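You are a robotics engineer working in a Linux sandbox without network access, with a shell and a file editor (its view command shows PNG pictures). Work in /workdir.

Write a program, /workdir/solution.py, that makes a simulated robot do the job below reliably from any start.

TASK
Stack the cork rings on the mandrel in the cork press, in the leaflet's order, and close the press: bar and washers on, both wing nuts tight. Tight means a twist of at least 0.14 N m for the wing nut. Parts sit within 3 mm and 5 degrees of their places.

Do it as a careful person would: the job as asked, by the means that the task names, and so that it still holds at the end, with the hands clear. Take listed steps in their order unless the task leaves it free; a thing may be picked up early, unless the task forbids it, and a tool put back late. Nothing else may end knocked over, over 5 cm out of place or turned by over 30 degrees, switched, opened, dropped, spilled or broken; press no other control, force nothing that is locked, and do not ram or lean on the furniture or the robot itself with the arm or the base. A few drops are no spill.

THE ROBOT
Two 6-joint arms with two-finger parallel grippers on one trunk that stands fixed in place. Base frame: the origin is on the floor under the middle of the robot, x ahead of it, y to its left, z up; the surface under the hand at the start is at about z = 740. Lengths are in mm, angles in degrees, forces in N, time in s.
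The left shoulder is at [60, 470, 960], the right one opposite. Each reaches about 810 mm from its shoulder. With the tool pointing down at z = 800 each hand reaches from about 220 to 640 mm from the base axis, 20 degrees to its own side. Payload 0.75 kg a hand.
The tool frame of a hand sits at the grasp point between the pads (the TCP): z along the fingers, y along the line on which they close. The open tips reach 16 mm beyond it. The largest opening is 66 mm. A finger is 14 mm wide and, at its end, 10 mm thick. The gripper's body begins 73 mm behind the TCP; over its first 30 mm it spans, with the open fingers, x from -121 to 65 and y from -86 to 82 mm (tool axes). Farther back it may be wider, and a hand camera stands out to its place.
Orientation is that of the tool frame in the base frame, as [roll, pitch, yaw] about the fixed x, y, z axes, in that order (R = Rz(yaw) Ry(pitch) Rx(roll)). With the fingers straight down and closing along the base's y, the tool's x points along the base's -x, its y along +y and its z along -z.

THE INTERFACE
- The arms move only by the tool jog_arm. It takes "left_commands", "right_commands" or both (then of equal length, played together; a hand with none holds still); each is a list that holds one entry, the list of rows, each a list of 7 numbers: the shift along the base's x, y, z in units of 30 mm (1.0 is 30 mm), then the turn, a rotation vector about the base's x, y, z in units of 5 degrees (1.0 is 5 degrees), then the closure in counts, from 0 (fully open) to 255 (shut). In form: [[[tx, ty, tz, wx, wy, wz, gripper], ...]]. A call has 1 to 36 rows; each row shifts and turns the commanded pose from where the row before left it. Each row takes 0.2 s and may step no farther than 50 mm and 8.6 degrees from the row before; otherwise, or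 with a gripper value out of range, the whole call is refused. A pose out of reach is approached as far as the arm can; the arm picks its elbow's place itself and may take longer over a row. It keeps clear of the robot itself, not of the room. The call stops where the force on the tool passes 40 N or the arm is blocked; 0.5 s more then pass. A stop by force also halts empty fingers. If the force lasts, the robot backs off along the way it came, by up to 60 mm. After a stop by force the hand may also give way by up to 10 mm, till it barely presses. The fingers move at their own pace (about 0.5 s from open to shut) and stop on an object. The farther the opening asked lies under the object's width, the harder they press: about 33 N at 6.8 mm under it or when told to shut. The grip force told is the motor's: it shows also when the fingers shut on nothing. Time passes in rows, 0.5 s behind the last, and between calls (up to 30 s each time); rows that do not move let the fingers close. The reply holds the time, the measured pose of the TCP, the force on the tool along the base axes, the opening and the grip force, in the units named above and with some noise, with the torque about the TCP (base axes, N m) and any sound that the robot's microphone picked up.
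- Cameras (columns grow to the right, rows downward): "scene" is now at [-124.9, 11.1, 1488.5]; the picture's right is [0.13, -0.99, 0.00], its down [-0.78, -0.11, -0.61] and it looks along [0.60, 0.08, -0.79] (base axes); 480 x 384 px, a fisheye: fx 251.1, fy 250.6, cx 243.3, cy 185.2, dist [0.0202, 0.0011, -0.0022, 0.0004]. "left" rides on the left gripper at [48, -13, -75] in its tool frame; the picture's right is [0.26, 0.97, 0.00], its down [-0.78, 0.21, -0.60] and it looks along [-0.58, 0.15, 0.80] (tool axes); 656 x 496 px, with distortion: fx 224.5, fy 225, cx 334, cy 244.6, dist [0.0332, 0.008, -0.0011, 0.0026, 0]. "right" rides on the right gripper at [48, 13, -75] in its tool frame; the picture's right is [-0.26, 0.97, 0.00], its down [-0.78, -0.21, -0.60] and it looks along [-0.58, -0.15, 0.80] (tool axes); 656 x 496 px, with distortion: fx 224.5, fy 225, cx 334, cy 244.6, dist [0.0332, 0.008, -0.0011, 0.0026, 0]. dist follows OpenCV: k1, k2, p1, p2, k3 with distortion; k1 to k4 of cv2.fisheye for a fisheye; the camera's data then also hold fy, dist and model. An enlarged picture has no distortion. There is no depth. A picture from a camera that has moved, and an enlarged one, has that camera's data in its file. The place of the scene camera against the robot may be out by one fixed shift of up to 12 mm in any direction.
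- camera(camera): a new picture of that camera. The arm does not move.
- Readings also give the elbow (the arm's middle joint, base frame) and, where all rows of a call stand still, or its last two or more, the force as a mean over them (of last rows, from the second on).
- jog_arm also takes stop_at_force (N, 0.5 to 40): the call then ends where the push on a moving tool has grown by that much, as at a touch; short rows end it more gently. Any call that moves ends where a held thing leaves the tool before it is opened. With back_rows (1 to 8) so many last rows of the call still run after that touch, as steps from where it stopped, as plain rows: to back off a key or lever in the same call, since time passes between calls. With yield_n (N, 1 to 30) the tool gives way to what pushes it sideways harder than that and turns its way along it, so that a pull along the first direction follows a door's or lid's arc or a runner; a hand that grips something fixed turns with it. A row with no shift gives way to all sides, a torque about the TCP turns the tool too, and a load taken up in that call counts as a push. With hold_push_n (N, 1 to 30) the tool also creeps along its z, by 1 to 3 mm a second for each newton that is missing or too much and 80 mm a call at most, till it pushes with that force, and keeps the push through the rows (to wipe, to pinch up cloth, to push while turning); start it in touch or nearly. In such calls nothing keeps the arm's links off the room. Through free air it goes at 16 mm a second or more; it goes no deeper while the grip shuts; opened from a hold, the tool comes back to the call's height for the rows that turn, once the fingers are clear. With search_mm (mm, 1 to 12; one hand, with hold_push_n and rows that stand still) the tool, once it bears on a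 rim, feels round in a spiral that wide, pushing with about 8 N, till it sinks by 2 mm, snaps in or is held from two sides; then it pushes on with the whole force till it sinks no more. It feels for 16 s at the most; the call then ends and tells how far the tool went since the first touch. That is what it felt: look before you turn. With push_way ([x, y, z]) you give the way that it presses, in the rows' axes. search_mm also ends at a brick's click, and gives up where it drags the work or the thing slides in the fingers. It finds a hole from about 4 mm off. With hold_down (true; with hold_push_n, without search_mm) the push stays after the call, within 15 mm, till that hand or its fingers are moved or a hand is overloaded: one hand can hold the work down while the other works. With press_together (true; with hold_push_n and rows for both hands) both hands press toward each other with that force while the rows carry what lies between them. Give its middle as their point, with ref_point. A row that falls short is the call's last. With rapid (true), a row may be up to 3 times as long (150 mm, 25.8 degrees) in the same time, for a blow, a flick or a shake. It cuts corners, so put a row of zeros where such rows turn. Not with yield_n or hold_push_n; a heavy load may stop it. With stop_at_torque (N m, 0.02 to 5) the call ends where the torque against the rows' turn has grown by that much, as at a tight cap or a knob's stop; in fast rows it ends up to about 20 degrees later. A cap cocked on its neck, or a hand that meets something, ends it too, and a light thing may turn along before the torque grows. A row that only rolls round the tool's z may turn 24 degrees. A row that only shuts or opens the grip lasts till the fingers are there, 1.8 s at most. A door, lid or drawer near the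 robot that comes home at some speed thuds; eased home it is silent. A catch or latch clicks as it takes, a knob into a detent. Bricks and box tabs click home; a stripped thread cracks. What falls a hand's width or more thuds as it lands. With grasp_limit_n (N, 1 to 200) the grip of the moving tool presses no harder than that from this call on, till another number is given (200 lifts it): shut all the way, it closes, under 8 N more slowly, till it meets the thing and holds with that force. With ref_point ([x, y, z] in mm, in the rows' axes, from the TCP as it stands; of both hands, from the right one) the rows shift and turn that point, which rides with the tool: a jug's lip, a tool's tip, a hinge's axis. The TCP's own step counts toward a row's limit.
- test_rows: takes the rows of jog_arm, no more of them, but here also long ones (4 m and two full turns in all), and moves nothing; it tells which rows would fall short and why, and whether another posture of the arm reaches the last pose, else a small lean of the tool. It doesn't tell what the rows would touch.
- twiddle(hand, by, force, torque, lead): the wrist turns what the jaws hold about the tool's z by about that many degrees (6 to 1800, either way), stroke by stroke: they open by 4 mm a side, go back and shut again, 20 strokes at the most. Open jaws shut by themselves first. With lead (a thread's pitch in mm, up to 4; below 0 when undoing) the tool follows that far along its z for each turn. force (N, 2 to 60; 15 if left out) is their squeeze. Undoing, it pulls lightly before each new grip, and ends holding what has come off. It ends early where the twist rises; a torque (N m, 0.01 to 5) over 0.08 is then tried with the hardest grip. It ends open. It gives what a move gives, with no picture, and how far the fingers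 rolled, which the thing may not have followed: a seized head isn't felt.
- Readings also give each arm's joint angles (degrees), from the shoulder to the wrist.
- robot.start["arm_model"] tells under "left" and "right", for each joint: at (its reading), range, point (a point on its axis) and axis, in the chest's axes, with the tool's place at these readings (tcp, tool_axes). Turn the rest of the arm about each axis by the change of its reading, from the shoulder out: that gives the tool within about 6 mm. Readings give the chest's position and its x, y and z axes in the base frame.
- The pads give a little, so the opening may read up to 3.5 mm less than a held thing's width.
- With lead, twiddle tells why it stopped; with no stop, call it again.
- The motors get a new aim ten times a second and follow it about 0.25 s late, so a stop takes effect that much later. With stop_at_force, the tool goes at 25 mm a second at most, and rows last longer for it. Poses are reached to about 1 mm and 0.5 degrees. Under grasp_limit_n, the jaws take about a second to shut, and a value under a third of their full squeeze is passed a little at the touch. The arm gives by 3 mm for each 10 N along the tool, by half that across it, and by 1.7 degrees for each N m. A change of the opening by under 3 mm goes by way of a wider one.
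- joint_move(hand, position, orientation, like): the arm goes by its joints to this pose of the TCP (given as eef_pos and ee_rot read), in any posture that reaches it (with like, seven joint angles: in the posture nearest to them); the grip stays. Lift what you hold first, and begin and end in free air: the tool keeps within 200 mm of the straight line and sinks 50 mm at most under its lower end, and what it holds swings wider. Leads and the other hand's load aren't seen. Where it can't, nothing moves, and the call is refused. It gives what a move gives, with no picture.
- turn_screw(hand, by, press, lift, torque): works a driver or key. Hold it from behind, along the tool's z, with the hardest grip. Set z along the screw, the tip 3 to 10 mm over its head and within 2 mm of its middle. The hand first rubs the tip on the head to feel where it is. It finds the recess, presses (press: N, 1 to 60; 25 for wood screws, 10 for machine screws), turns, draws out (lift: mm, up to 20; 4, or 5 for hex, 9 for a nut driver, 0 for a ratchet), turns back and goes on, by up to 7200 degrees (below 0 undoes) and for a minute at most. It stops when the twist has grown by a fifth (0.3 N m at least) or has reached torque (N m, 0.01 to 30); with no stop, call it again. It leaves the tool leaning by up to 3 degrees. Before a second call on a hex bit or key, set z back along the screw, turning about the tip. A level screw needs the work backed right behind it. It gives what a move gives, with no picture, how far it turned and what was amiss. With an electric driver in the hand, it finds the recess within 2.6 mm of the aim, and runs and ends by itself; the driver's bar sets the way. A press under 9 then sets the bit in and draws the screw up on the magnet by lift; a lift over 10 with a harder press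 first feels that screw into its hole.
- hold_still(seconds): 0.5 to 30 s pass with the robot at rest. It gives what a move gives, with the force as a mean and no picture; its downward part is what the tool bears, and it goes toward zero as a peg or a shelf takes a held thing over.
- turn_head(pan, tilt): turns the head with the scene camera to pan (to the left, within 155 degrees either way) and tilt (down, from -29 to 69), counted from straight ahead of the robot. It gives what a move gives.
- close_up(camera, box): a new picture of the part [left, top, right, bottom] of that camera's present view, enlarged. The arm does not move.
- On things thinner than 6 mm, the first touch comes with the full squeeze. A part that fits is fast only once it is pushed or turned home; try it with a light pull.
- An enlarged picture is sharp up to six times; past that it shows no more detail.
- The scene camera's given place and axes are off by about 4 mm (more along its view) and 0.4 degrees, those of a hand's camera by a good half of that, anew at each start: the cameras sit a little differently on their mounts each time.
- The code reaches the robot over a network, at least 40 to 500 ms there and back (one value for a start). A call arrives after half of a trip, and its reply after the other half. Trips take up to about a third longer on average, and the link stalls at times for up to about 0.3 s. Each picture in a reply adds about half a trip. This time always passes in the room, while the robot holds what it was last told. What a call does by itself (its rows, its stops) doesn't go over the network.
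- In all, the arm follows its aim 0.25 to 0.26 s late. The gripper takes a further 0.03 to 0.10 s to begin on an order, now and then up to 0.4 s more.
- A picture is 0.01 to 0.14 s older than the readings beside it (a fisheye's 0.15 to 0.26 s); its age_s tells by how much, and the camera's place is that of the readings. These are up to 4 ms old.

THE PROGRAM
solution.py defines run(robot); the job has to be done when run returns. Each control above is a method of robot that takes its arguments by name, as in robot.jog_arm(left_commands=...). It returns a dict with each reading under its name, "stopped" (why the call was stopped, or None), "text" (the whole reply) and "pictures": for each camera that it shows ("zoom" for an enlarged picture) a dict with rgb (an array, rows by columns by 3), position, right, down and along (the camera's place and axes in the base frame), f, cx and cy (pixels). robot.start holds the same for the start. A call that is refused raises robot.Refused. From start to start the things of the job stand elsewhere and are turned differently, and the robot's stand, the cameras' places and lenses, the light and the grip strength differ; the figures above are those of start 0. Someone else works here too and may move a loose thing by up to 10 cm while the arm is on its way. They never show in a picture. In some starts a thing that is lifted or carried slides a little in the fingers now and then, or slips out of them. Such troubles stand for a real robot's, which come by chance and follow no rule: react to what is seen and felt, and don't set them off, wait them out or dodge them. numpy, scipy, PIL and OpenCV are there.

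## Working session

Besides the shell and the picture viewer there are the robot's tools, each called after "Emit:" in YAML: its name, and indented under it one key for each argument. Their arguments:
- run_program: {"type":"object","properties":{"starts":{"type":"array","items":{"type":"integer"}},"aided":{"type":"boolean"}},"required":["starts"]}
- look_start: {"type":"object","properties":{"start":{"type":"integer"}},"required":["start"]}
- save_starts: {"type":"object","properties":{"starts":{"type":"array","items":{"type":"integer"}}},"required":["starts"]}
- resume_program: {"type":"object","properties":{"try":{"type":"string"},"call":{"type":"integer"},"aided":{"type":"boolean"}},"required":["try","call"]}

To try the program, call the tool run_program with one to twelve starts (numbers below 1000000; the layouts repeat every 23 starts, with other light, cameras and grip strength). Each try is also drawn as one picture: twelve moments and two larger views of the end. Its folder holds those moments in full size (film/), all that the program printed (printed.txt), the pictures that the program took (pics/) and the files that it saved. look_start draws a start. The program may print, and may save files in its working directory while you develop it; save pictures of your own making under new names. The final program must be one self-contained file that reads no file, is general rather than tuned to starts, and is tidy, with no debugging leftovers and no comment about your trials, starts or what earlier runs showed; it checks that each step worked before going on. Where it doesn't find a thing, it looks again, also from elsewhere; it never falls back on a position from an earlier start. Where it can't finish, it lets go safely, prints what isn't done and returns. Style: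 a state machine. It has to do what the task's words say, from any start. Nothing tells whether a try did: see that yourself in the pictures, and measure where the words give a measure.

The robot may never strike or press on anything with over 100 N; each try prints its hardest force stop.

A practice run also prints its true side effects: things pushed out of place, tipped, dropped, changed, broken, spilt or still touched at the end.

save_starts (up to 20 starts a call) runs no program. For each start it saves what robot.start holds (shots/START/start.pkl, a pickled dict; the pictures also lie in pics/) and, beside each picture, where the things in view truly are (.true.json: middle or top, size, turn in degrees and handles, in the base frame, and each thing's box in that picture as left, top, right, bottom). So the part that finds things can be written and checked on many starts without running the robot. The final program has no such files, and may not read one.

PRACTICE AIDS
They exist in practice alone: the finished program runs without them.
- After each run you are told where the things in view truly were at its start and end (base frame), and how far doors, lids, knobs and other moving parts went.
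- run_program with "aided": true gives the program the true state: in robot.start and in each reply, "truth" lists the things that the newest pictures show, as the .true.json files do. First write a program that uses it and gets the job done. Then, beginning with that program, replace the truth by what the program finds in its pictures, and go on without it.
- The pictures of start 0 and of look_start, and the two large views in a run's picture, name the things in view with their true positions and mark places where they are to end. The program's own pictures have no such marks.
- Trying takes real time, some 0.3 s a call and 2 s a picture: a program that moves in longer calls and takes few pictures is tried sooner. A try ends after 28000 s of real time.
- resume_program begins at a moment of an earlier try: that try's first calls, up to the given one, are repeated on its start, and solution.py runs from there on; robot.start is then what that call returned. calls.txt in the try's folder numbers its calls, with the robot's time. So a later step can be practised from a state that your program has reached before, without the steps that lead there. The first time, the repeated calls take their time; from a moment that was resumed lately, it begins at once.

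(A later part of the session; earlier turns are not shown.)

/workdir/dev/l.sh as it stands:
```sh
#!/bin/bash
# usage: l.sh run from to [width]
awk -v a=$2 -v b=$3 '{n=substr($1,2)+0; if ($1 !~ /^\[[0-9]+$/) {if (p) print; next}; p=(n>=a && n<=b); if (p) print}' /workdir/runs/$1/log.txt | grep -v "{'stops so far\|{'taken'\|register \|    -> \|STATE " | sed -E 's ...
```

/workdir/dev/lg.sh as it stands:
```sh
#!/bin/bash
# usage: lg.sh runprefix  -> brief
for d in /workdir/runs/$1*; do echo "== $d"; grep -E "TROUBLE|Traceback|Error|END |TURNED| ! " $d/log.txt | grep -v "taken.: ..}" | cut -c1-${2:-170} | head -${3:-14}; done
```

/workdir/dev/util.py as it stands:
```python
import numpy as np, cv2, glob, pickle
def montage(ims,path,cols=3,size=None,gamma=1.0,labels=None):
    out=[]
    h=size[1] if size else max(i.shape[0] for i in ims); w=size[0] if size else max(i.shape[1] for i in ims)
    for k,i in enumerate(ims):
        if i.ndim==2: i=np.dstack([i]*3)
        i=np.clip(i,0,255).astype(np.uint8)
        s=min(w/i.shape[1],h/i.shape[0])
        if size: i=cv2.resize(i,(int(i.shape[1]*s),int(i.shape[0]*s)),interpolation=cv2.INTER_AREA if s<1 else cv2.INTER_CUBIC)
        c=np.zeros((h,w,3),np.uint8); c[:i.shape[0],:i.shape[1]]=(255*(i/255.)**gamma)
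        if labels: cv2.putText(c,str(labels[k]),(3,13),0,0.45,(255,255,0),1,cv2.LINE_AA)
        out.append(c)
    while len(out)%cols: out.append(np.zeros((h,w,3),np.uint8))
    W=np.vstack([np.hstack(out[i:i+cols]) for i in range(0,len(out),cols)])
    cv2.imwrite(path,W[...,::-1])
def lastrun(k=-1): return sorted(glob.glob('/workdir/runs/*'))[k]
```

Emit:
run_program:
  starts: [58,65,57,63,67,51]

```text
start 58: the program ran to its end; ended at 1288 s after 618 calls; force stops 0; side effects: none; picture: runs/033_start58/film.png
truly, at the start (base frame, mm): burl cork ring middle [341.0, 321.0, 746.0], turned 152.0 degrees; burl cork ring middle [553.0, 128.0, 746.0], turned -33.0 degrees; trim cork ring middle [368.0, 3.0, 743.0], turned -59.0 degrees; plain cork ring middle [354.0, 140.0, 746.0], turned -20.0 degrees; plain cork ring middle [530.0, 332.0, 759.0], turned 157.0 degrees; plain cork ring middle [581.0, 36.0, 746.0], turned 135.0 degrees; trim cork ring middle [489.0, 243.0, 751.0], turned 100.0 degrees; plain cork ring middle [700.0, 408.0, 746.0], turned 125.0 degrees; plain cork ring middle [436.0, 220.0, 758.0], turned 91.0 degrees; plain cork ring middle [644.0, 210.0, 746.0], turned -170.0 degrees; trim cork ring middle [331.0, 221.0, 743.0], turned 134.0 degrees; burl cork ring middle [329.0, -72.0, 746.0], turned 16.0 degrees; steel mandrel middle [633.0, -313.0, 836.0], turned 85.0 degrees; press bar middle [614.0, -192.0, 763.0], turned -109.0 degrees; wide washer middle [363.0, -388.0, 741.0], turned 40.0 degrees; wide washer middle [549.0, -241.0, 749.0], turned -89.0 degrees
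truly, at the end (base frame, mm): burl cork ring middle [475.0, 20.0, 896.0], turned 8.0 degrees; burl cork ring middle [475.0, 20.0, 789.0], turned 54.0 degrees; trim cork ring middle [475.0, 20.0, 798.0], turned -60.0 degrees; plain cork ring middle [475.0, 20.0, 820.0], turned -49.0 degrees; plain cork ring middle [475.0, 20.0, 864.0], turned -129.0 degrees; plain cork ring middle [475.0, 20.0, 877.0], turned 131.0 degrees; trim cork ring middle [475.0, 20.0, 842.0], turned 120.0 degrees; plain cork ring middle [475.0, 20.0, 852.0], turned 69.0 degrees; plain cork ring middle [475.0, 20.0, 808.0], turned 51.0 degrees; plain cork ring middle [475.0, 20.0, 833.0], turned 156.0 degrees; trim cork ring middle [475.0, 20.0, 887.0], turned 30.0 degrees; burl cork ring middle [475.0, 20.0, 776.0], turned 123.0 degrees; steel mandrel middle [475.0, 20.0, 832.0], turned 120.0 degrees; press bar middle [382.0, -14.0, 747.0], turned -91.0 degrees; wide washer middle [363.0, -388.0, 741.0], turned 40.0 degrees; wide washer middle [548.0, -241.0, 749.0], turned -90.0 degrees
Not done: bar, washer, washer, nut, nut, tightening the wing nuts (the hand couldn't get there).

start 65: the program ran to its end; ended at 1963 s after 1163 calls; force stops 0; side effects: none; picture: runs/033_start65/film.png
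truly, at the start (base frame, mm): burl cork ring middle [321.0, 280.0, 746.0], turned -89.0 degrees; burl cork ring middle [681.0, 188.0, 746.0], turned 56.0 degrees; trim cork ring middle [425.0, -43.0, 746.0], turned 83.0 degrees; plain cork ring middle [315.0, 202.0, 746.0], turned -157.0 degrees; plain cork ring middle [621.0, -95.0, 746.0], turned 74.0 degrees; plain cork ring middle [430.0, 387.0, 746.0], turned -93.0 degrees; plain cork ring middle [612.0, -33.0, 746.0], turned -136.0 degrees; plain cork ring middle [565.0, 126.0, 754.0], turned 81.0 degrees; plain cork ring middle [309.0, -39.0, 746.0], turned 169.0 degrees; trim cork ring middle [552.0, 21.0, 743.0], turned 90.0 degrees; burl cork ring middle [453.0, 97.0, 758.0], turned -35.0 degrees; steel mandrel middle [541.0, -420.0, 836.0], turned 90.0 degrees; press bar middle [593.0, -227.0, 747.0], turned -90.0 degrees; wide washer middle [345.0, -131.0, 741.0], turned -56.0 degrees; wing nut middle [621.0, -365.0, 749.0], turned -72.0 degrees; wing nut middle [338.0, -409.0, 749.0], turned -30.0 degrees
truly, at the end (base frame, mm): burl cork ring middle [475.0, -80.0, 789.0], turned -22.0 degrees; burl cork ring middle [475.0, -80.0, 896.0], turned -1.0 degrees; trim cork ring middle [475.0, -80.0, 798.0], turned 79.0 degrees; plain cork ring middle [475.0, -80.0, 852.0], turned 79.0 degrees; plain cork ring middle [475.0, -80.0, 820.0], turned 18.0 degrees; plain cork ring middle [475.0, -80.0, 833.0], turned -61.0 degrees; trim cork ring middle [475.0, -80.0, 842.0], turned 1.0 degrees; plain cork ring middle [475.0, -80.0, 877.0], turned 160.0 degrees; plain cork ring middle [475.0, -80.0, 864.0], turned 109.0 degrees; plain cork ring middle [475.0, -80.0, 808.0], turned -177.0 degrees; trim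 cork ring middle [475.0, -80.0, 887.0], turned 109.0 degrees; burl cork ring middle [475.0, -80.0, 776.0], turned -56.0 degrees; steel mandrel middle [475.0, -80.0, 832.0], turned 150.0 degrees; press bar middle [476.0, -81.0, 909.0], turned -90.0 degrees; wide washer middle [475.0, -23.0, 917.0], turned -6.0 degrees; wide washer middle [475.0, -138.0, 917.0], turned -91.0 degrees
The press is stacked and closed.

start 57: the program ran to its end; ended at 615 s after 222 calls; force stops 0; side effects: none; picture: runs/033_start57/film.png
truly, at the start (base frame, mm): burl cork ring middle [333.0, 289.0, 746.0], turned -20.0 degrees; burl cork ring middle [410.0, 487.0, 754.0], turned 71.0 degrees; trim cork ring middle [474.0, 667.0, 743.0], turned -91.0 degrees; plain cork ring middle [342.0, 608.0, 746.0], turned 19.0 degrees; plain cork ring middle [545.0, 213.0, 746.0], turned -64.0 degrees; plain cork ring middle [646.0, 388.0, 746.0], turned -42.0 degrees; trim cork ring middle [475.0, 438.0, 756.0], turned -100.0 degrees; plain cork ring middle [341.0, 712.0, 746.0], turned 95.0 degrees; plain cork ring middle [311.0, 429.0, 746.0], turned 178.0 degrees; plain cork ring middle [580.0, 274.0, 746.0], turned 170.0 degrees; trim cork ring middle [414.0, 637.0, 743.0], turned -37.0 degrees; burl cork ring middle [539.0, 411.0, 754.0], turned -77.0 degrees; steel mandrel middle [534.0, -134.0, 836.0], turned 90.0 degrees; press bar middle [599.0, -46.0, 752.0], turned 136.0 degrees; wide washer middle [605.0, 183.0, 741.0], turned -19.0 degrees; wide washer middle [419.0, 94.0, 741.0], turned -149.0 degrees
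truly, at the end (base frame, mm): burl cork ring middle [333.0, 289.0, 746.0], turned -20.0 degrees; burl cork ring middle [410.0, 487.0, 754.0], turned 71.0 degrees; trim cork ring middle [474.0, 667.0, 743.0], turned -91.0 degrees; plain cork ring middle [342.0, 608.0, 746.0], turned 19.0 degrees; plain cork ring middle [545.0, 213.0, 746.0], turned -64.0 degrees; plain cork ring middle [646.0, 388.0, 746.0], turned -42.0 degrees; trim cork ring middle [475.0, 438.0, 756.0], turned -100.0 degrees; plain cork ring middle [341.0, 712.0, 746.0], turned 95.0 degrees; plain cork ring middle [311.0, 429.0, 746.0], turned 178.0 degrees; plain cork ring middle [580.0, 274.0, 746.0], turned 170.0 degrees; trim cork ring middle [414.0, 637.0, 743.0], turned -37.0 degrees; burl cork ring middle [539.0, 411.0, 754.0], turned -77.0 degrees; steel mandrel middle [425.0, 78.0, 743.0], turned 98.0 degrees; press bar middle [599.0, -45.0, 752.0], turned 136.0 degrees; wide washer middle [605.0, 183.0, 741.0], turned -19.0 degrees; wide washer middle [419.0, 94.0, 741.0], turned -149.0 degrees
Not done: mandrel, burl, burl, red, plain, plain, plain, green, plain, plain, plain, red, burl, bar, washer, washer, nut, nut, tightening the wing nuts (there is no way to take the mandrel).

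start 63: the program ran to its end; ended at 3232 s after 1168 calls; force stops 0; side effects: none; picture: runs/033_start63/film.png
truly, at the start (base frame, mm): burl cork ring middle [608.0, 196.0, 746.0], turned 52.0 degrees; burl cork ring middle [321.0, 335.0, 746.0], turned -144.0 degrees; trim cork ring middle [578.0, 362.0, 749.0], turned -82.0 degrees; plain cork ring middle [472.0, 219.0, 750.0], turned 172.0 degrees; plain cork ring middle [339.0, 405.0, 746.0], turned 18.0 degrees; plain cork ring middle [383.0, 217.0, 746.0], turned 121.0 degrees; trim cork ring middle [393.0, 549.0, 743.0], turned 6.0 degrees; plain cork ring middle [649.0, 424.0, 746.0], turned 29.0 degrees; plain cork ring middle [348.0, 67.0, 746.0], turned 94.0 degrees; steel mandrel middle [531.0, -186.0, 836.0], turned 85.0 degrees; press bar middle [317.0, -61.0, 747.0], turned -97.0 degrees; wide washer middle [393.0, -95.0, 749.0], turned 63.0 degrees; wide washer middle [358.0, -288.0, 741.0], turned -70.0 degrees; wing nut middle [489.0, -266.0, 749.0], turned -105.0 degrees; wing nut middle [361.0, 134.0, 749.0], turned 26.0 degrees; hardware board middle [471.0, -111.0, 758.0], turned -95.0 degrees
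truly, at the end (base frame, mm): press bar middle [475.0, 120.0, 911.0], turned -89.0 degrees; ring board middle [475.0, 390.0, 748.0], turned -90.0 degrees
CRASH

start 67: the program ran to its end; ended at 739 s after 240 calls; force stops 0; side effects: none; picture: runs/033_start67/film.png
truly, at the start (base frame, mm): burl cork ring middle [603.0, 204.0, 746.0], turned -119.0 degrees; burl cork ring middle [657.0, 272.0, 746.0], turned -151.0 degrees; trim cork ring middle [329.0, 247.0, 743.0], turned -169.0 degrees; plain cork ring middle [582.0, -60.0, 746.0], turned -10.0 degrees; plain cork ring middle [341.0, 12.0, 746.0], turned 51.0 degrees; plain cork ring middle [622.0, 40.0, 746.0], turned -140.0 degrees; trim cork ring middle [575.0, 396.0, 743.0], turned 168.0 degrees; plain cork ring middle [462.0, 85.0, 758.0], turned -7.0 degrees; plain cork ring middle [341.0, 366.0, 746.0], turned 27.0 degrees; plain cork ring middle [479.0, 364.0, 746.0], turned 63.0 degrees; trim cork ring middle [329.0, 139.0, 743.0], turned -31.0 degrees; burl cork ring middle [429.0, 142.0, 754.0], turned 157.0 degrees; press bar middle [356.0, -310.0, 757.0], turned 20.0 degrees; wide washer middle [474.0, -435.0, 741.0], turned 124.0 degrees; wide washer middle [631.0, -159.0, 741.0], turned -130.0 degrees; wing nut middle [407.0, -219.0, 757.0], turned 92.0 degrees
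truly, at the end (base frame, mm): burl cork ring middle [603.0, 204.0, 746.0], turned -119.0 degrees; burl cork ring middle [657.0, 272.0, 746.0], turned -151.0 degrees; trim cork ring middle [329.0, 247.0, 743.0], turned -169.0 degrees; plain cork ring middle [582.0, -60.0, 746.0], turned -10.0 degrees; plain cork ring middle [341.0, 12.0, 746.0], turned 51.0 degrees; plain cork ring middle [622.0, 40.0, 746.0], turned -140.0 degrees; trim cork ring middle [575.0, 396.0, 743.0], turned 168.0 degrees; plain cork ring middle [462.0, 85.0, 758.0], turned -7.0 degrees; plain cork ring middle [341.0, 366.0, 746.0], turned 27.0 degrees; plain cork ring middle [479.0, 364.0, 746.0], turned 63.0 degrees; trim cork ring middle [329.0, 139.0, 743.0], turned -31.0 degrees; burl cork ring middle [429.0, 142.0, 754.0], turned 157.0 degrees; steel mandrel middle [580.0, -80.0, 759.0], turned 108.0 degrees; press bar middle [355.0, -309.0, 757.0], turned 21.0 degrees; wide washer middle [474.0, -435.0, 741.0], turned 124.0 degrees; wide washer middle [631.0, -159.0, 741.0], turned -130.0 degrees
Not done: mandrel, burl, burl, red, plain, plain, plain, green, plain, plain, plain, red, burl, bar, washer, washer, nut, nut, tightening the wing nuts (there is no way to take the mandrel).

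start 51: the program ran to its end; ended at 2893 s after 1090 calls; force stops 0; side effects: none; picture: runs/033_start51/film.png
truly, at the start (base frame, mm): burl cork ring middle [463.0, 49.0, 746.0], turned -115.0 degrees; burl cork ring middle [640.0, 82.0, 746.0], turned 14.0 degrees; trim cork ring middle [379.0, 225.0, 751.0], turned 124.0 degrees; plain cork ring middle [320.0, 279.0, 746.0], turned -167.0 degrees; plain cork ring middle [434.0, 404.0, 746.0], turned -63.0 degrees; plain cork ring middle [611.0, 189.0, 746.0], turned -68.0 degrees; trim cork ring middle [335.0, -25.0, 743.0], turned -132.0 degrees; plain cork ring middle [405.0, 4.0, 746.0], turned -154.0 degrees; plain cork ring middle [352.0, -118.0, 746.0], turned -76.0 degrees; plain cork ring middle [567.0, -18.0, 746.0], turned -44.0 degrees; trim cork ring middle [516.0, 297.0, 751.0], turned -147.0 degrees; burl cork ring middle [640.0, -124.0, 746.0], turned 91.0 degrees; steel mandrel middle [488.0, -394.0, 836.0], turned 99.0 degrees; press bar middle [372.0, -215.0, 747.0], turned -172.0 degrees; wide washer middle [511.0, -296.0, 746.0], turned -13.0 degrees; wing nut middle [425.0, -156.0, 749.0], turned -108.0 degrees
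truly, at the end (base frame, mm): press bar middle [474.0, -79.0, 909.0], turned -90.0 degrees; wing nut middle [408.0, -151.0, 747.0], turned -108.0 degrees; wing nut middle [475.0, -138.0, 935.0], turned -174.0 degrees; hardware board middle [411.0, -334.0, 758.0], turned -81.0 degrees
Not done: nut, tightening the wing nuts (there is no way to take the nut).
```

```bash
cd /workdir; dev/lg.sh 033 150 22
```

```text
== /workdir/runs/033_start51
[342 733s] TROUBLE the plain didn't go on
[368 776s]    ! jog_arm {'stopped': 'stopped in row 4 (right hand): the held thing left the tool; the commanded pose is now the measured one', 'stoppe
[560 1143s] TROUBLE the red didn't go on
[672 1331s] TROUBLE the washer lies otherwise than it seemed
[683 1348s]    ! jog_arm {'stopped': 'stopped in row 4 (right hand): the held thing left the tool; the commanded pose is now the measured one', 'stopp
[697 1372s] TROUBLE the washer didn't go on
[709 1394s] TROUBLE the washer didn't go on
[780 1531s] TROUBLE the nut has gone astray
[793 1562s] TROUBLE there is no way to take the nut
[803 1562s] TROUBLE there is no way to take the nut
[813 1562s] TROUBLE there is no way to take the nut
[823 1562s] TROUBLE there is no way to take the nut
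[833 1562s] TROUBLE there is no way to take the nut
[843 1562s] TROUBLE there is no way to take the nut
[853 1562s] TROUBLE there is no way to take the nut
[863 1562s] TROUBLE there is no way to take the nut
[873 1562s] TROUBLE there is no way to take the nut
[889 1849s] TROUBLE the nut isn't where it was seen
[961 2239s] TROUBLE the nut isn't where it was seen
[1001 2441s] TROUBLE the nut isn't where it was seen
[1067 2817s] TROUBLE there is no way to take the nut
[1080 2856s] TROUBLE there is no way to take the nut
== /workdir/runs/033_start57
[69 158s] TROUBLE the mandrel has gone astray
[82 168s] TROUBLE there is no way to take the mandrel
[92 168s] TROUBLE there is no way to take the mandrel
[102 168s] TROUBLE there is no way to take the mandrel
[112 168s] TROUBLE there is no way to take the mandrel
[122 168s] TROUBLE there is no way to take the mandrel
[132 168s] TROUBLE there is no way to take the mandrel
[142 168s] TROUBLE there is no way to take the mandrel
[152 168s] TROUBLE there is no way to take the mandrel
[162 168s] TROUBLE there is no way to take the mandrel
[172 168s] TROUBLE there is no way to take the mandrel
[182 168s] TROUBLE there is no way to take the mandrel
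[192 168s] TROUBLE there is no way to take the mandrel
[202 168s] TROUBLE there is no way to take the mandrel
[212 168s] TROUBLE there is no way to take the mandrel
[222 168s] TROUBLE there is no way to take the mandrel
[222 168s] END 0 False real 1759.92 cpu 789.15 mem 343072
== /workdir/runs/033_start58
[275 574s]    ! jog_arm {'stopped': 'stopped in row 3 (left hand): the held thing left the tool; the commanded pose is now the measured one', 'stopped
[423 853s] TROUBLE the burl isn't where it was seen
[481 1002s] TROUBLE the hand couldn't get there
[484 1007s] TROUBLE the hand couldn't get there
[487 1013s] TROUBLE the hand couldn't get there
[490 1018s] TROUBLE the hand couldn't get there
[493 1023s] TROUBLE the hand couldn't get there
[499 1037s] TROUBLE the hand couldn't get there
[505 1052s] TROUBLE the hand couldn't get there
[508 1057s] TROUBLE the hand couldn't get there
[511 1063s] TROUBLE the hand couldn't get there
[514 1068s] TROUBLE the hand couldn't get there
[520 1082s] TROUBLE the hand couldn't get there
[525 1095s] TROUBLE the hand couldn't get there
[528 1100s] TROUBLE the hand couldn't get there
[531 1105s] TROUBLE the hand couldn't get there
[534 1111s] TROUBLE the hand couldn't get there
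[540 1124s] TROUBLE the hand couldn't get there
[545 1137s] TROUBLE the hand couldn't get there
[548 1142s] TROUBLE the hand couldn't get there
[551 1147s] TROUBLE the hand couldn't get there
[554 1153s] TROUBLE the hand couldn't get there
== /workdir/runs/033_start63
[56 131s]    ! jog_arm {'stopped': 'stopped in row 2 (right hand): the held thing left the tool; the commanded pose is now the measured one', 'stopped
[212 414s] TROUBLE the plain didn't go on
[268 508s]    ! jog_arm {'stopped': 'stopped in row 3 (left hand): the held thing left the tool; the commanded pose is now the measured one', 'stopped
[363 681s]    ! jog_arm {'stopped': 'stopped in row 4 (left hand): the held thing left the tool; the commanded pose is now the measured one', 'stopped
[392 732s]    ! jog_arm {'stopped': 'stopped in row 3 (left hand): the held thing left the tool; the commanded pose is now the measured one', 'stopped
[542 999s] TROUBLE the washer wasn't gripped
[559 1027s]    ! jog_arm {'stopped': 'stopped in row 11 (left hand): the held thing left the tool; the commanded pose is now the measured one', 'heard
[559 1027s] TROUBLE the hand couldn't get there
[592 1111s]    ! jog_arm {'stopped': 'stopped in row 4 (right hand): the held thing left the tool; the commanded pose is now the measured one', 'stopp
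[619 1165s]    ! jog_arm {'stopped': 'stopped in row 4 (left hand): the held thing left the tool; the commanded pose is now the measured one', 'stoppe
[644 1198s] TROUBLE the washer isn't in its place
[725 1496s]    ! jog_arm {'stopped': 'stopped in row 10 (left hand): the held thing left the tool; the commanded pose is now the measured one', 'heard
[725 1496s] TROUBLE the hand couldn't get there
[744 1546s] TROUBLE the washer isn't where it was seen
[796 1721s] TROUBLE the washer lies otherwise than it seemed
[802 1745s] TROUBLE the washer isn't where it was seen
[869 1991s] TROUBLE the washer isn't where it was seen
[890 2057s] TROUBLE the washer isn't where it was seen
[981 2461s] TROUBLE the washer isn't where it was seen
[1167 3200s] TROUBLE there is no way to take the washer
[1168 3232s] Traceback (most recent call last):
    if time.time() - T0 > CUR.get('limit', 2700): raise SystemError('time limit')
== /workdir/runs/033_start65
[56 127s]    ! jog_arm {'stopped': 'stopped in row 4 (right hand): the held thing left the tool; the commanded pose is now the measured one', 'stopped
[201 407s] TROUBLE the plain isn't where it was seen
[223 481s]    ! jog_arm {'stopped': 'stopped in row 4 (right hand): the held thing left the tool; the commanded pose is now the measured one', 'stoppe
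[316 652s]    ! jog_arm {'stopped': 'stopped in row 4 (right hand): the held thing left the tool; the commanded pose is now the measured one', 'stoppe
[347 707s]    ! jog_arm {'stopped': 'stopped in row 4 (left hand): the held thing left the tool; the commanded pose is now the measured one', 'stopped
[373 763s] TROUBLE the hand couldn't get there
[409 824s] TROUBLE the hand couldn't get there
[569 1087s]    ! jog_arm {'stopped': 'stopped in row 3 (left hand): the held thing left the tool; the commanded pose is now the measured one', 'stoppe
[603 1139s] TROUBLE the bar lies otherwise than it seemed
[609 1145s] TROUBLE the bar lies otherwise than it seemed
[782 1424s] TROUBLE the nut didn't take the thread
[1133 1924s]    ! jog_arm {'stopped': 'stopped in row 3 (right hand): the held thing left the tool; the commanded pose is now the measured one', 'stop
[1163 1963s] END 18 True real 3032.83 cpu 367.96 mem 334112
== /workdir/runs/033_start67
[85 214s] TROUBLE the mandrel isn't in its place
[100 228s] TROUBLE there is no way to take the mandrel
[110 228s] TROUBLE there is no way to take the mandrel
[120 228s] TROUBLE there is no way to take the mandrel
[130 228s] TROUBLE there is no way to take the mandrel
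[140 228s] TROUBLE there is no way to take the mandrel
[150 228s] TROUBLE there is no way to take the mandrel
[160 228s] TROUBLE there is no way to take the mandrel
[170 228s] TROUBLE there is no way to take the mandrel
[180 228s] TROUBLE there is no way to take the mandrel
[190 228s] TROUBLE there is no way to take the mandrel
[200 228s] TROUBLE there is no way to take the mandrel
[210 228s] TROUBLE there is no way to take the mandrel
[220 228s] TROUBLE there is no way to take the mandrel
[230 228s] TROUBLE there is no way to take the mandrel
[240 228s] TROUBLE there is no way to take the mandrel
[240 228s] END 0 False real 1723.31 cpu 667.25 mem 343092
```

```bash
cd /workdir; dev/l.sh 033_start57 0 95 220; echo; dev/l.sh 033_start67 40 110 220
```

```text
13 loose [('mandrel', 525.0, -137.0, 836.0, 0, 0.76), ('bar', 589.0, -49.0, 752.0, 3, 0.87), ('burl', 324.0, 286.0, 746.0, 0, 0.81), ('burl', 401.0, 484.0, 753.0, 0, 0.78), ('plain', 301.0, 426.0, 746.0, 0, 0.76), ('plai
47 move mandrel 3.7 [inf 3.7] 1.32
47 MOVE right mandrel [524.96 -137.48 835.94] 0.38 25 0 6.3 20.3 0 to [320. 60. 828.]
52 sight mandrel 0.91 [0.6 0.65 0.34 0.04 0.64 -0.] [525.56 -136.83 836.28] 0.27
54 sight mandrel 0.87 [-0.35 0.03 0.03 -0. -0.04 0.] [525.21 -136.8 836.31] 0.23
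55 at part [-0.84 0.75 -0.37 -0.08 0.06 -0.01] -0.73
57 gripped 5.9
59 inspect 0.93 [0.31 -0.03 0.66 -0.04 -0.01 -0.] 5.6
65 laid [-1.34 0.57 -2.14 0.07 -0.05 0.71] 5.62
69 sight mandrel 0.07 [11.85 -0.43 8.45 0.03 0.03 0.] [331.85 59.57 836.45] 0.05
69 TROUBLE the mandrel has gone astray
82 found [('bar', 589.0, -49.0, 752.0, 3, 0.87), ('burl', 323.0, 286.0, 746.0, 0, 0.81), ('burl', 401.0, 484.0, 753.0, 0, 0.78), ('plain', 301.0, 426.0, 746.0, 0, 0.76), ('plain', 637.0, 385.0, 746.0, 1, 0.76), ('plain',
82 move mandrel inf [inf inf inf] 1.32
82 TROUBLE there is no way to take the mandrel
92 found [('bar', 589.0, -49.0, 752.0, 3, 0.87), ('burl', 323.0, 286.0, 746.0, 0, 0.81), ('burl', 401.0, 484.0, 753.0, 0, 0.78), ('plain', 301.0, 426.0, 746.0, 0, 0.76), ('plain', 637.0, 385.0, 746.0, 1, 0.76), ('plain',
92 move mandrel inf [inf inf inf] 1.32
92 TROUBLE there is no way to take the mandrel

47 move mandrel 1.21 [1.21] 0.65
47 MOVE right mandrel [529.1 -391.32 835.96] 0.32 43 0 6.3 20.3 0 to [470.17 -84.08 832.]
52 sight mandrel 0.69 [0.45 2.16 0.05 -0.01 0.21 -0.] [529.55 -389.16 836.01] 0.33
54 sight mandrel 0.66 [-1.04 -1.33 -0.94 0.64 0.03 -0.] [528.51 -390.49 835.07] 0.36
56 at part [-0.28 0.47 -0.65 0. -0.25 -0.06] -0.57
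58 gripped 6.3
64 inspect 0.93 [1.11 -0.06 1.07 0.43 -0.15 0.] 6.2
64 mouth 0.25 48 [-0.17 -0.56 -0.07]
65 near [1.63 0.21 6.28] 2.78
66 sink 3.0 -> [-0.29 1.62 2.96] miss [-0.83 0.85] 2.98 0
67 sink 3.0 -> [-0.42 0.39 2.01] miss [-0.79 -0.13] 0.89 0
68 sink -4.0 -> [0.42 1.58 -0.81] miss [0.57 1.79] 3.61 0.36
69 sink -4.81 -> [-0.56 -1.33 -5.24] miss [0.39 0.02] 3.13 0
70 sink -11.24 -> [1.88 0.96 -9.58] miss [3.62 3.44] 3.92 0
71 down 0 [0.5 0.6 1.2] 5.03
75 fitted mandrel 0.12 [2.12 1.33 4.5] 836.36 1.73 29.88
80 fitted mandrel 0.18 [0.93 3.92 1.86] 833.8 1.08 29.94
85 fitted mandrel 0.07 [2.49 4.78 -1.81] 830.07 0.55 29.98
85 TROUBLE the mandrel isn't in its place
100 found [('bar', 349.0, -313.0, 758.0, 7, 0.88), ('red', 324.0, 135.0, 743.0, 1, 0.81), ('red', 324.0, 243.0, 743.0, 1, 0.79), ('burl', 425.0, 138.0, 753.0, 0, 0.77), ('plain', 337.0, 362.0, 746.0, 0, 0.76), ('plain', 
100 move mandrel inf [inf inf inf] 1.0
100 TROUBLE there is no way to take the mandrel
110 found [('bar', 348.0, -313.0, 759.0, 7, 0.88), ('red', 324.0, 135.0, 743.0, 1, 0.81), ('red', 325.0, 243.0, 743.0, 1, 0.79), ('burl', 425.0, 138.0, 753.0, 0, 0.77), ('plain', 337.0, 362.0, 746.0, 0, 0.77), ('plain', 
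110 move mandrel inf [inf inf inf] 1.0
110 TROUBLE there is no way to take the mandrel
```

```bash
cd /workdir; ls runs/033_start57/ov runs/033_start67/ov | tr '\n' ' '; ls runs/033_start57 runs/033_start57/film; cat dev/show.py
```

```text
runs/033_start57/ov: 0052_sight.jpg 0054_sight.jpg 0059_held.jpg 0069_sight.jpg 0082_search.jpg 0092_search.jpg 0102_search.jpg 0112_search.jpg 0122_search.jpg 0132_search.jpg 0142_search.jpg 0152_search.jpg 0162_search.jpg 0172_search.jpg 0182_search.jpg 0192_search.jpg 0202_search.jpg 0212_search.jpg 0222_search.jpg  runs/033_start67/ov: 0052_sight.jpg 0054_sight.jpg 0063_wide.jpg 0064_held.jpg 0075_fitted.jpg 0080_fitted.jpg 0085_fitted.jpg 0100_search.jpg 0110_search.jpg 0120_search.jpg 0130_search.jpg 0140_search.jpg 0150_search.jpg 0160_search.jpg 0170_search.jpg 0180_search.jpg 0190_search.jpg 0200_search.jpg 0210_search.jpg 0220_search.jpg 0230_search.jpg 0240_search.jpg runs/033_start57:
calls.txt
ck
film
film.png
leads.txt
log.txt
ov
pics
printed.txt
solution.py

runs/033_start57/film:
00_0s.png
01_48s.png
02_71s.png
03_88s.png
04_109s.png
05_138s.png
06_166s.png
07_263s.png
08_359s.png
09_454s.png
10_550s.png
11_615s.png
import sys,glob,cv2,os
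from util import *
# usage: show.py run_glob [pattern] [from] [to] [cols]
a=sys.argv[1:]; R=sorted(glob.glob('/workdir/runs/'+(a[0] if a else '*')))[-1]
F=[f for f in sorted(glob.glob(R+'/ov/*'+(a[1] if len(a)>1 else '')+'*')) if len(a)<3 or int(a[2])<=int(os.path.basename(f)[:4])<=int(a[3])]
cols=int(a[4]) if len(a)>4 else 3; w={2:656,3:560,4:440,5:360,6:300}[cols]
montage([cv2.imread(f)[...,::-1] for f in F],'/workdir/pics/a.jpg',cols,(w,int(w*.765)),labels=[os.path.basename(f)[:-4] for f in F]); print(R,len(F))
```

```bash
cd /workdir/dev; python3 show.py 033_start67 "" 52 85 3; cp ../pics/a.jpg ../pics/b.jpg; python3 show.py 033_start57 "" 52 82 3
```

```text
/workdir/runs/033_start67 7
/workdir/runs/033_start57 5
```

View /workdir/pics/b.jpg

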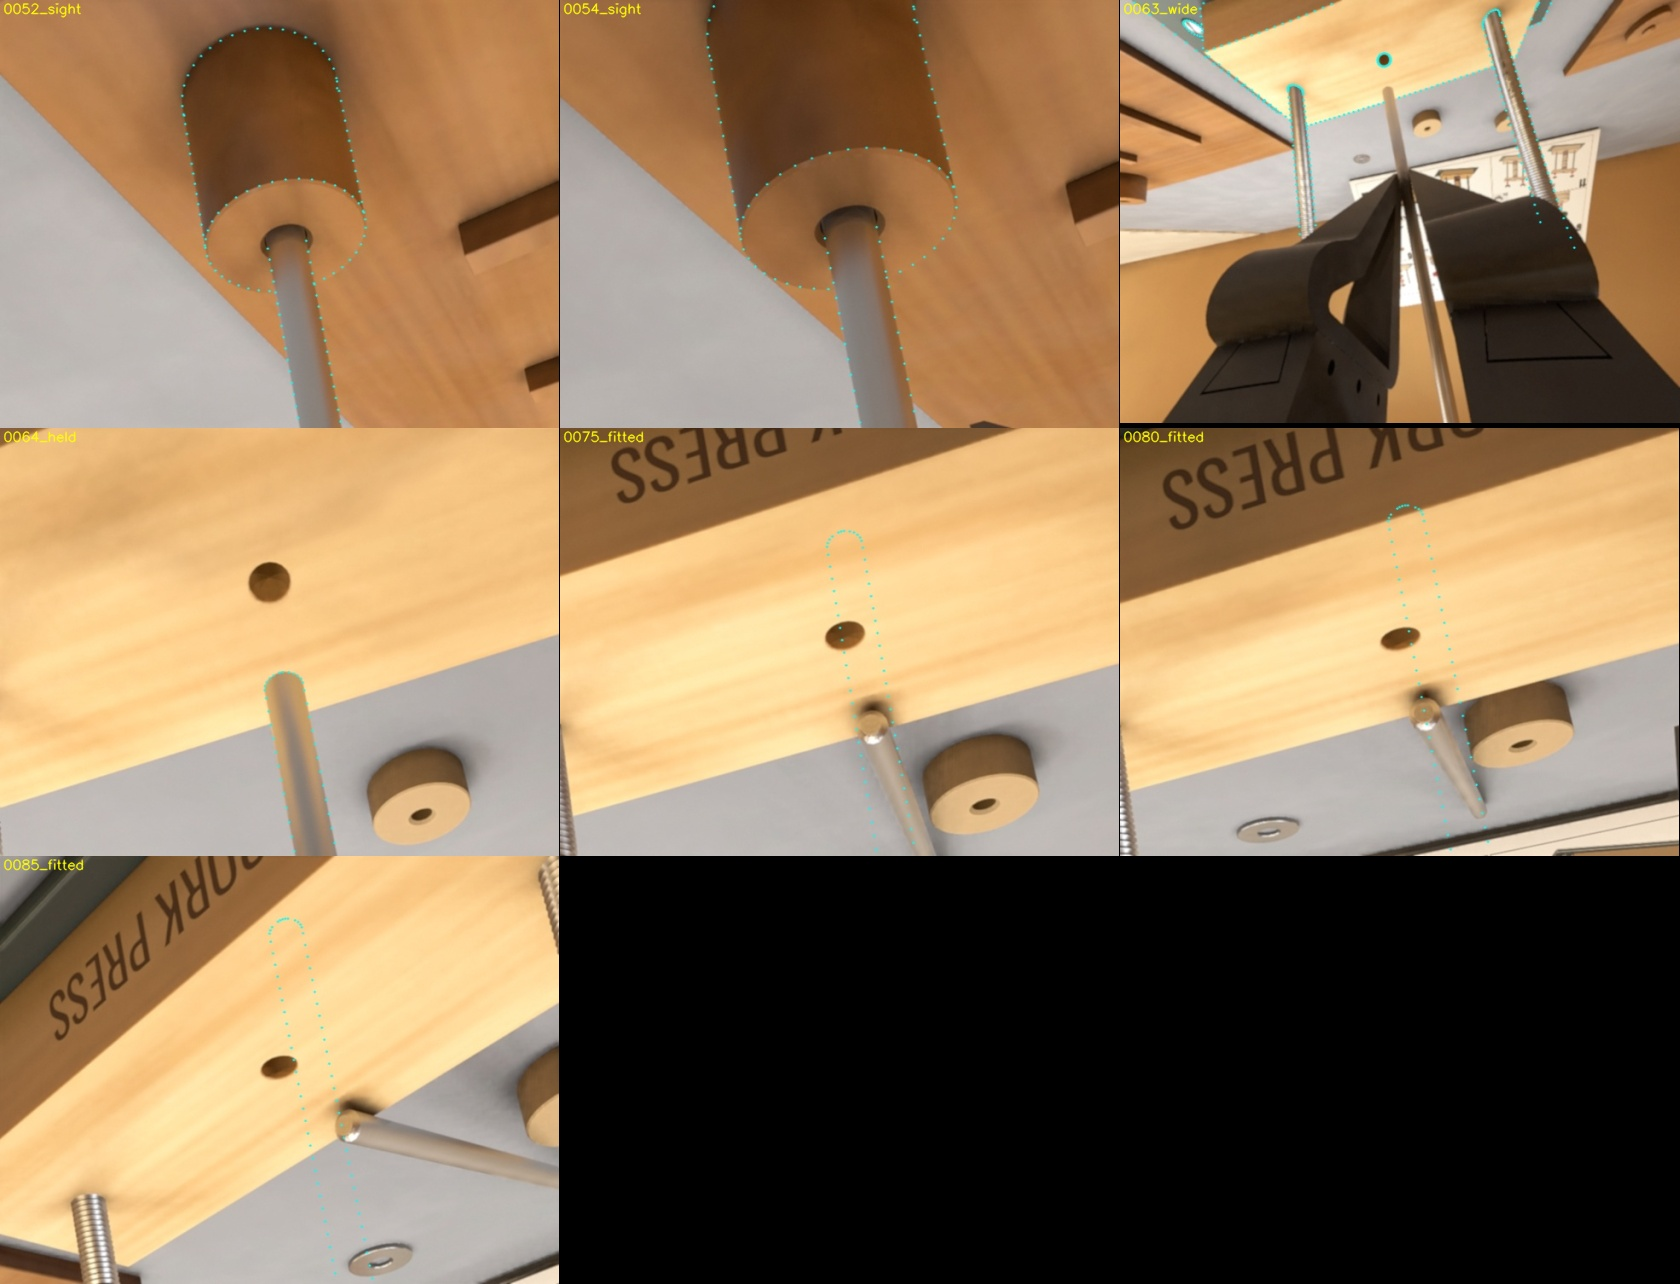

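View /workdir/pics/a.jpg

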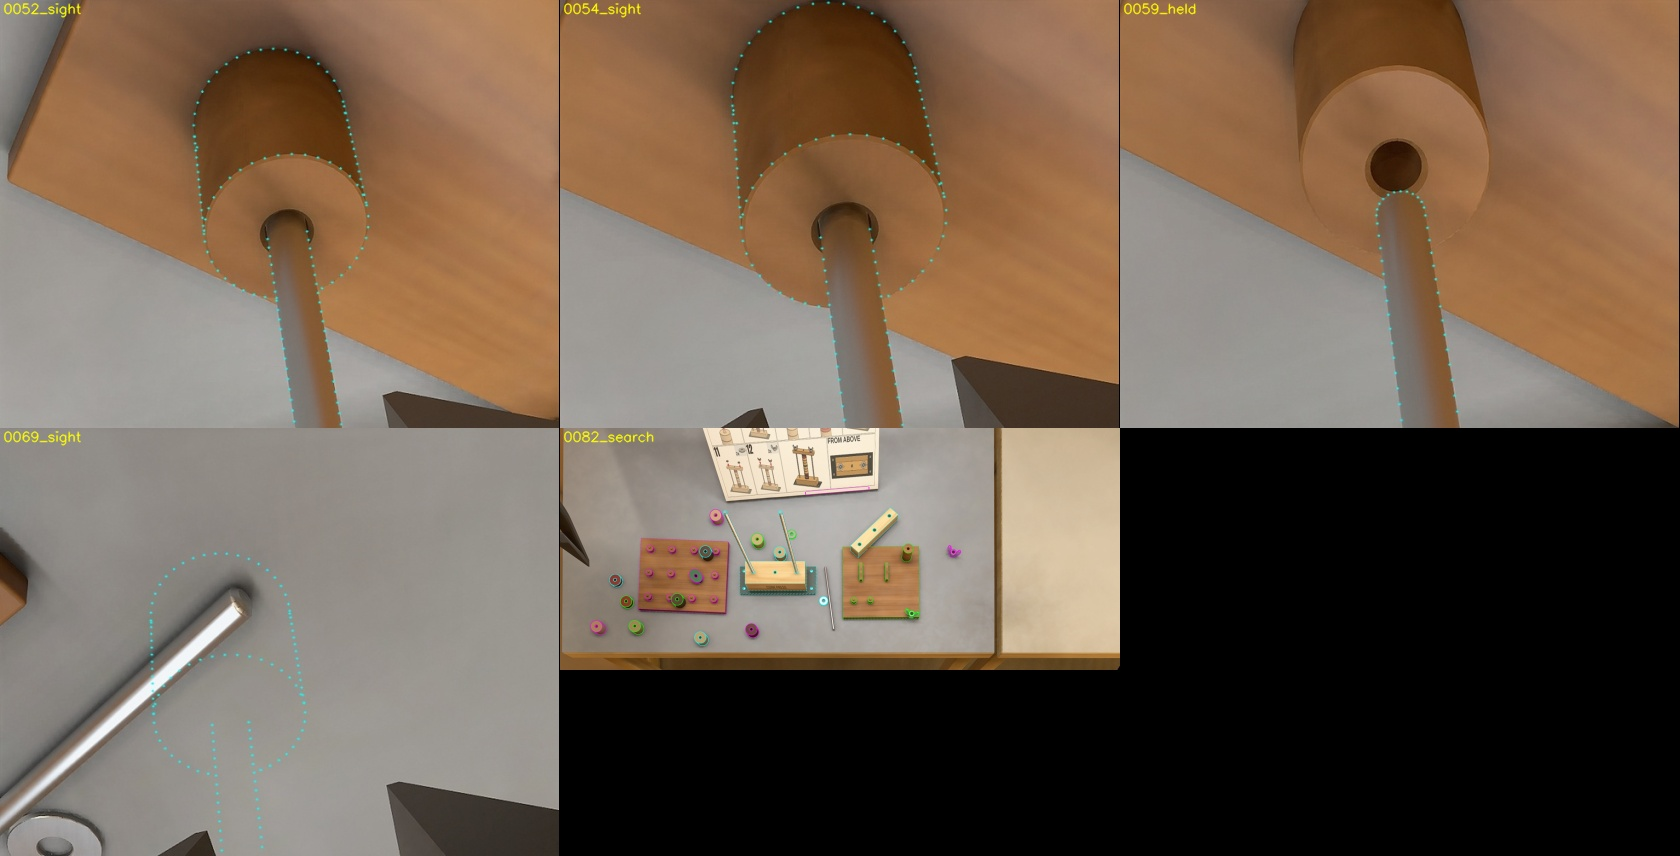

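```bash
cd /workdir/runs; for d in 031_start23 031_start26 031_start39 033_*; do echo $d $(grep " gripped " $d/log.txt | awk '{print $4}' | tr '\n' ' '); done; cd ..; dev/l.sh 033_start65 52 80 200;  dev/l.sh 033_start63 47 125 200
```

```text
031_start23 5.0 30.2 30.3 29.9 29.9 30.0 30.2 30.9 30.3 30.4 30.2 29.9 29.9 29.4 22.4 22.6 0.0 22.8 22.2 13.7 13.2
031_start26 4.9 30.3 30.2 30.3 30.8 30.2 30.5 30.3 30.6 30.5 29.9 30.3 30.0 29.4 22.5 22.4 13.0 13.1 13.1
031_start39 4.8 30.8 30.0 30.7 30.2 30.0 30.6 30.7 30.7 30.0 30.6 29.9 30.5 29.4 29.3 22.8 22.2 12.9 42.1 0.1 36.3 12.8
033_start51 5.1 30.0 30.0 29.8 30.0 30.7 30.5 30.2 30.6 30.2 29.9 30.1 30.3 30.2 29.9 30.9 30.6 29.3 22.4 22.3 13.0
033_start57 5.9
033_start58 5.2 30.1 30.7 30.2 30.8 30.6 30.6 29.8 30.4 30.8 30.0 30.0 30.5 29.4
033_start63 5.0 29.8 30.0 29.9 30.4 30.5 29.8 30.2 31.0 30.2 29.7 30.3 30.8 29.1 22.2 0.0 22.3 22.4 22.1 21.8
033_start65 4.9 29.9 30.2 30.3 30.8 30.2 30.7 30.7 30.4 30.0 29.5 30.7 30.7 30.5 30.7 29.8 29.5 22.0 22.2 13.1 13.9
033_start67 6.3
52 sight mandrel 0.83 [-0.14 -0.78 -0.71 -0.23 -0.23 0.] [543.24 -421.67 835.28] 0.37
54 sight mandrel 0.73 [0.12 0.11 -0.12 0.11 0.04 -0.] [543.36 -421.56 835.17] 0.26
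55 at part [-0.69 0.59 0.01 0.06 -0.37 -0.03] 3.29
56 ! jog_arm {'stopped': 'stopped in row 4 (right hand): the held thing left the tool; the commanded pose is now the measured one', 'stopped in row 4 (right hand)': 'the held thing left the tool; the 
57 gripped 4.9
63 inspect 0.91 [0.07 -0.16 -0.06 -0.53 -0.16 0.] 5.4
63 mouth 0.26 48 [0.88 0.01 -0.02]
64 near [-0.37 3.25 5.96] -0.28
65 sink 3.0 -> [1.1 1.25 3.76] miss [0.43 0.32] -0.51 0
66 sink -4.0 -> [-0.44 1.03 0.08] miss [-0.45 1.01] 1.54 0.39
67 sink -4.0 -> [0.74 -0.7 -1.61] miss [1.02 -0.3] 4.83 1.09
68 sink -7.61 -> [0.54 -0.03 -8.58] miss [2.08 2.1] 2.71 0
69 down 0 [0.11 -0.17 0.87] 5.24
73 fitted mandrel 0.56 [1.4 1.21 -2.08] 829.67 0.93 -79.72
73 PLACED mandrel 1 0.56 [1.4 1.21 -2.08 -0.12 -0.88 -0.]
73 move burl 2.8 [2.8] 1.02
73 MOVE right burl [454.83 97.36 756.3] 10.98 34 0 31.7 45.7 0 to [475.79 -80.05 776.35]
79 sight burl 0.81 [-1.25 -0.36 1.26 -0.63 -1.44 -0.14] [453.57 96.99 757.56] 12.41
47 move mandrel 3.05 [3.05 3.43] 1.02
47 MOVE right mandrel [527.73 -187.16 835.96] 0.22 55 0 6.3 20.3 0 to [470.86 119.28 832.]
52 sight mandrel 0.73 [-1.35 0.68 1.49 -0.22 0.13 -0.] [526.38 -186.48 837.45] 0.25
54 sight mandrel 0.68 [0. -0.43 0.18 -0.02 -0.02 0.] [526.38 -186.91 837.63] 0.28
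55 at part [0.11 0.05 -0.61 -0.09 -0.12 -0.33] 0.71
56 ! jog_arm {'stopped': 'stopped in row 2 (right hand): the held thing left the tool; the commanded pose is now the measured one', 'stopped in row 2 (right hand)': 'the held thing left the tool; the 
57 gripped 5.0
63 inspect 0.89 [1.31 -0.63 0.75 -0.97 -0.24 -0.] 5.0
63 mouth 0.28 48 [-0.12 -0.05 -0.13]
64 near [0.68 1.8 6.97] -0.38
65 sink 3.0 -> [1.19 1.44 5.35] miss [0.61 0.2] 1.01 0
66 sink -4.0 -> [0.6 -0.65 -0.35] miss [0.64 -0.57] 5.28 0
67 sink -4.35 -> [0.18 0.57 -5.02] miss [0.72 1.73] 3.52 0
68 sink -11.02 -> [0.55 0.68 -15.21] miss [2.2 4.21] 2.39 0
69 down 0 [0.51 0.76 0.71] 2.67
73 fitted mandrel 0.57 [1.9 1.91 -0.13] 831.81 1.38 50.23
73 PLACED mandrel 1 0.57 [1.9 1.91 -0.13 0.29 -1.29 -0.]
73 move burl 2.07 [2.07] 1.34
73 MOVE left burl [482.88 502.46 753.21] 0.16 43 0 31.7 45.7 0 to [470.86 119.28 776.35]
81 sight burl 0.87 [-0.64 -0.36 1.47 -0.22 0.3 0.] [482.24 502.11 754.68] 0.23
83 sight burl 0.85 [1. 0.1 -0.06 0.1 -0.23 -0.] [483.24 502.2 754.62] 0.02
88 at part [-1.14 -0.35 -0.49 -0.32 0.66 -0.35] -3.54
90 gripped 29.8
96 inspect 0.84 [0.31 0.17 0.25 0.19 -0.09 -0.17] 29.8
96 mouth 0.83 56 [1.83 0.5 -0.01]
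97 near [-1.24 0.05 7.88] 0.42
98 sink 3.0 -> [1.02 -1.22 4.74] miss [0.89 -1.04] 2.42 0
99 sink 3.0 -> [0.19 -1.03 2.41] miss [0.12 -0.94] 1.44 0
100 sink 3.0 -> [0.19 -1.03 2.41] miss [0.12 -0.94] 1.26 0
101 sink 3.0 -> [0.39 -0.98 2.59] miss [0.32 -0.88] 1.91 0
102 sink -4.0 -> [-0. 0.42 -5.33] miss [0.14 0.22] 0.12 0
103 sink -11.33 -> [1.5 -1.71 -8.97] miss [1.74 -2.05] 2.24 0
104 inspect 0.83 [0.05 -0. -0.11 0. -0.01 0.] 29.8
105 down 23.08 [1.28 -2.14 24.46] 3.3
106 home [1.11 -1.18 23.37] 2.34
107 home [1.11 -1.18 23.37] 2.26
108 home [1.03 -0.6 22.53] 2.11
112 fitted burl 0.0 [0. 0. 0.] 776.12 0.12 -29.98
117 fitted burl 0.9 [0.44 0.1 0.49] 776.97 0.18 -30.01
117 PLACED burl 2 0.9 [0.44 0.1 0.49 -0.08 0.26 0.]
117 move burl 1.72 [1.72] 0.98
117 MOVE left burl [604.19 195.5 746.26] 0.43 34 0 31.7 45.7 0 to [470.86 119.28 789.05]
124 sight burl 0.83 [0.13 0.32 0.32 -0.46 -0.45 0.] [604.32 195.82 746.58] 0.22
```

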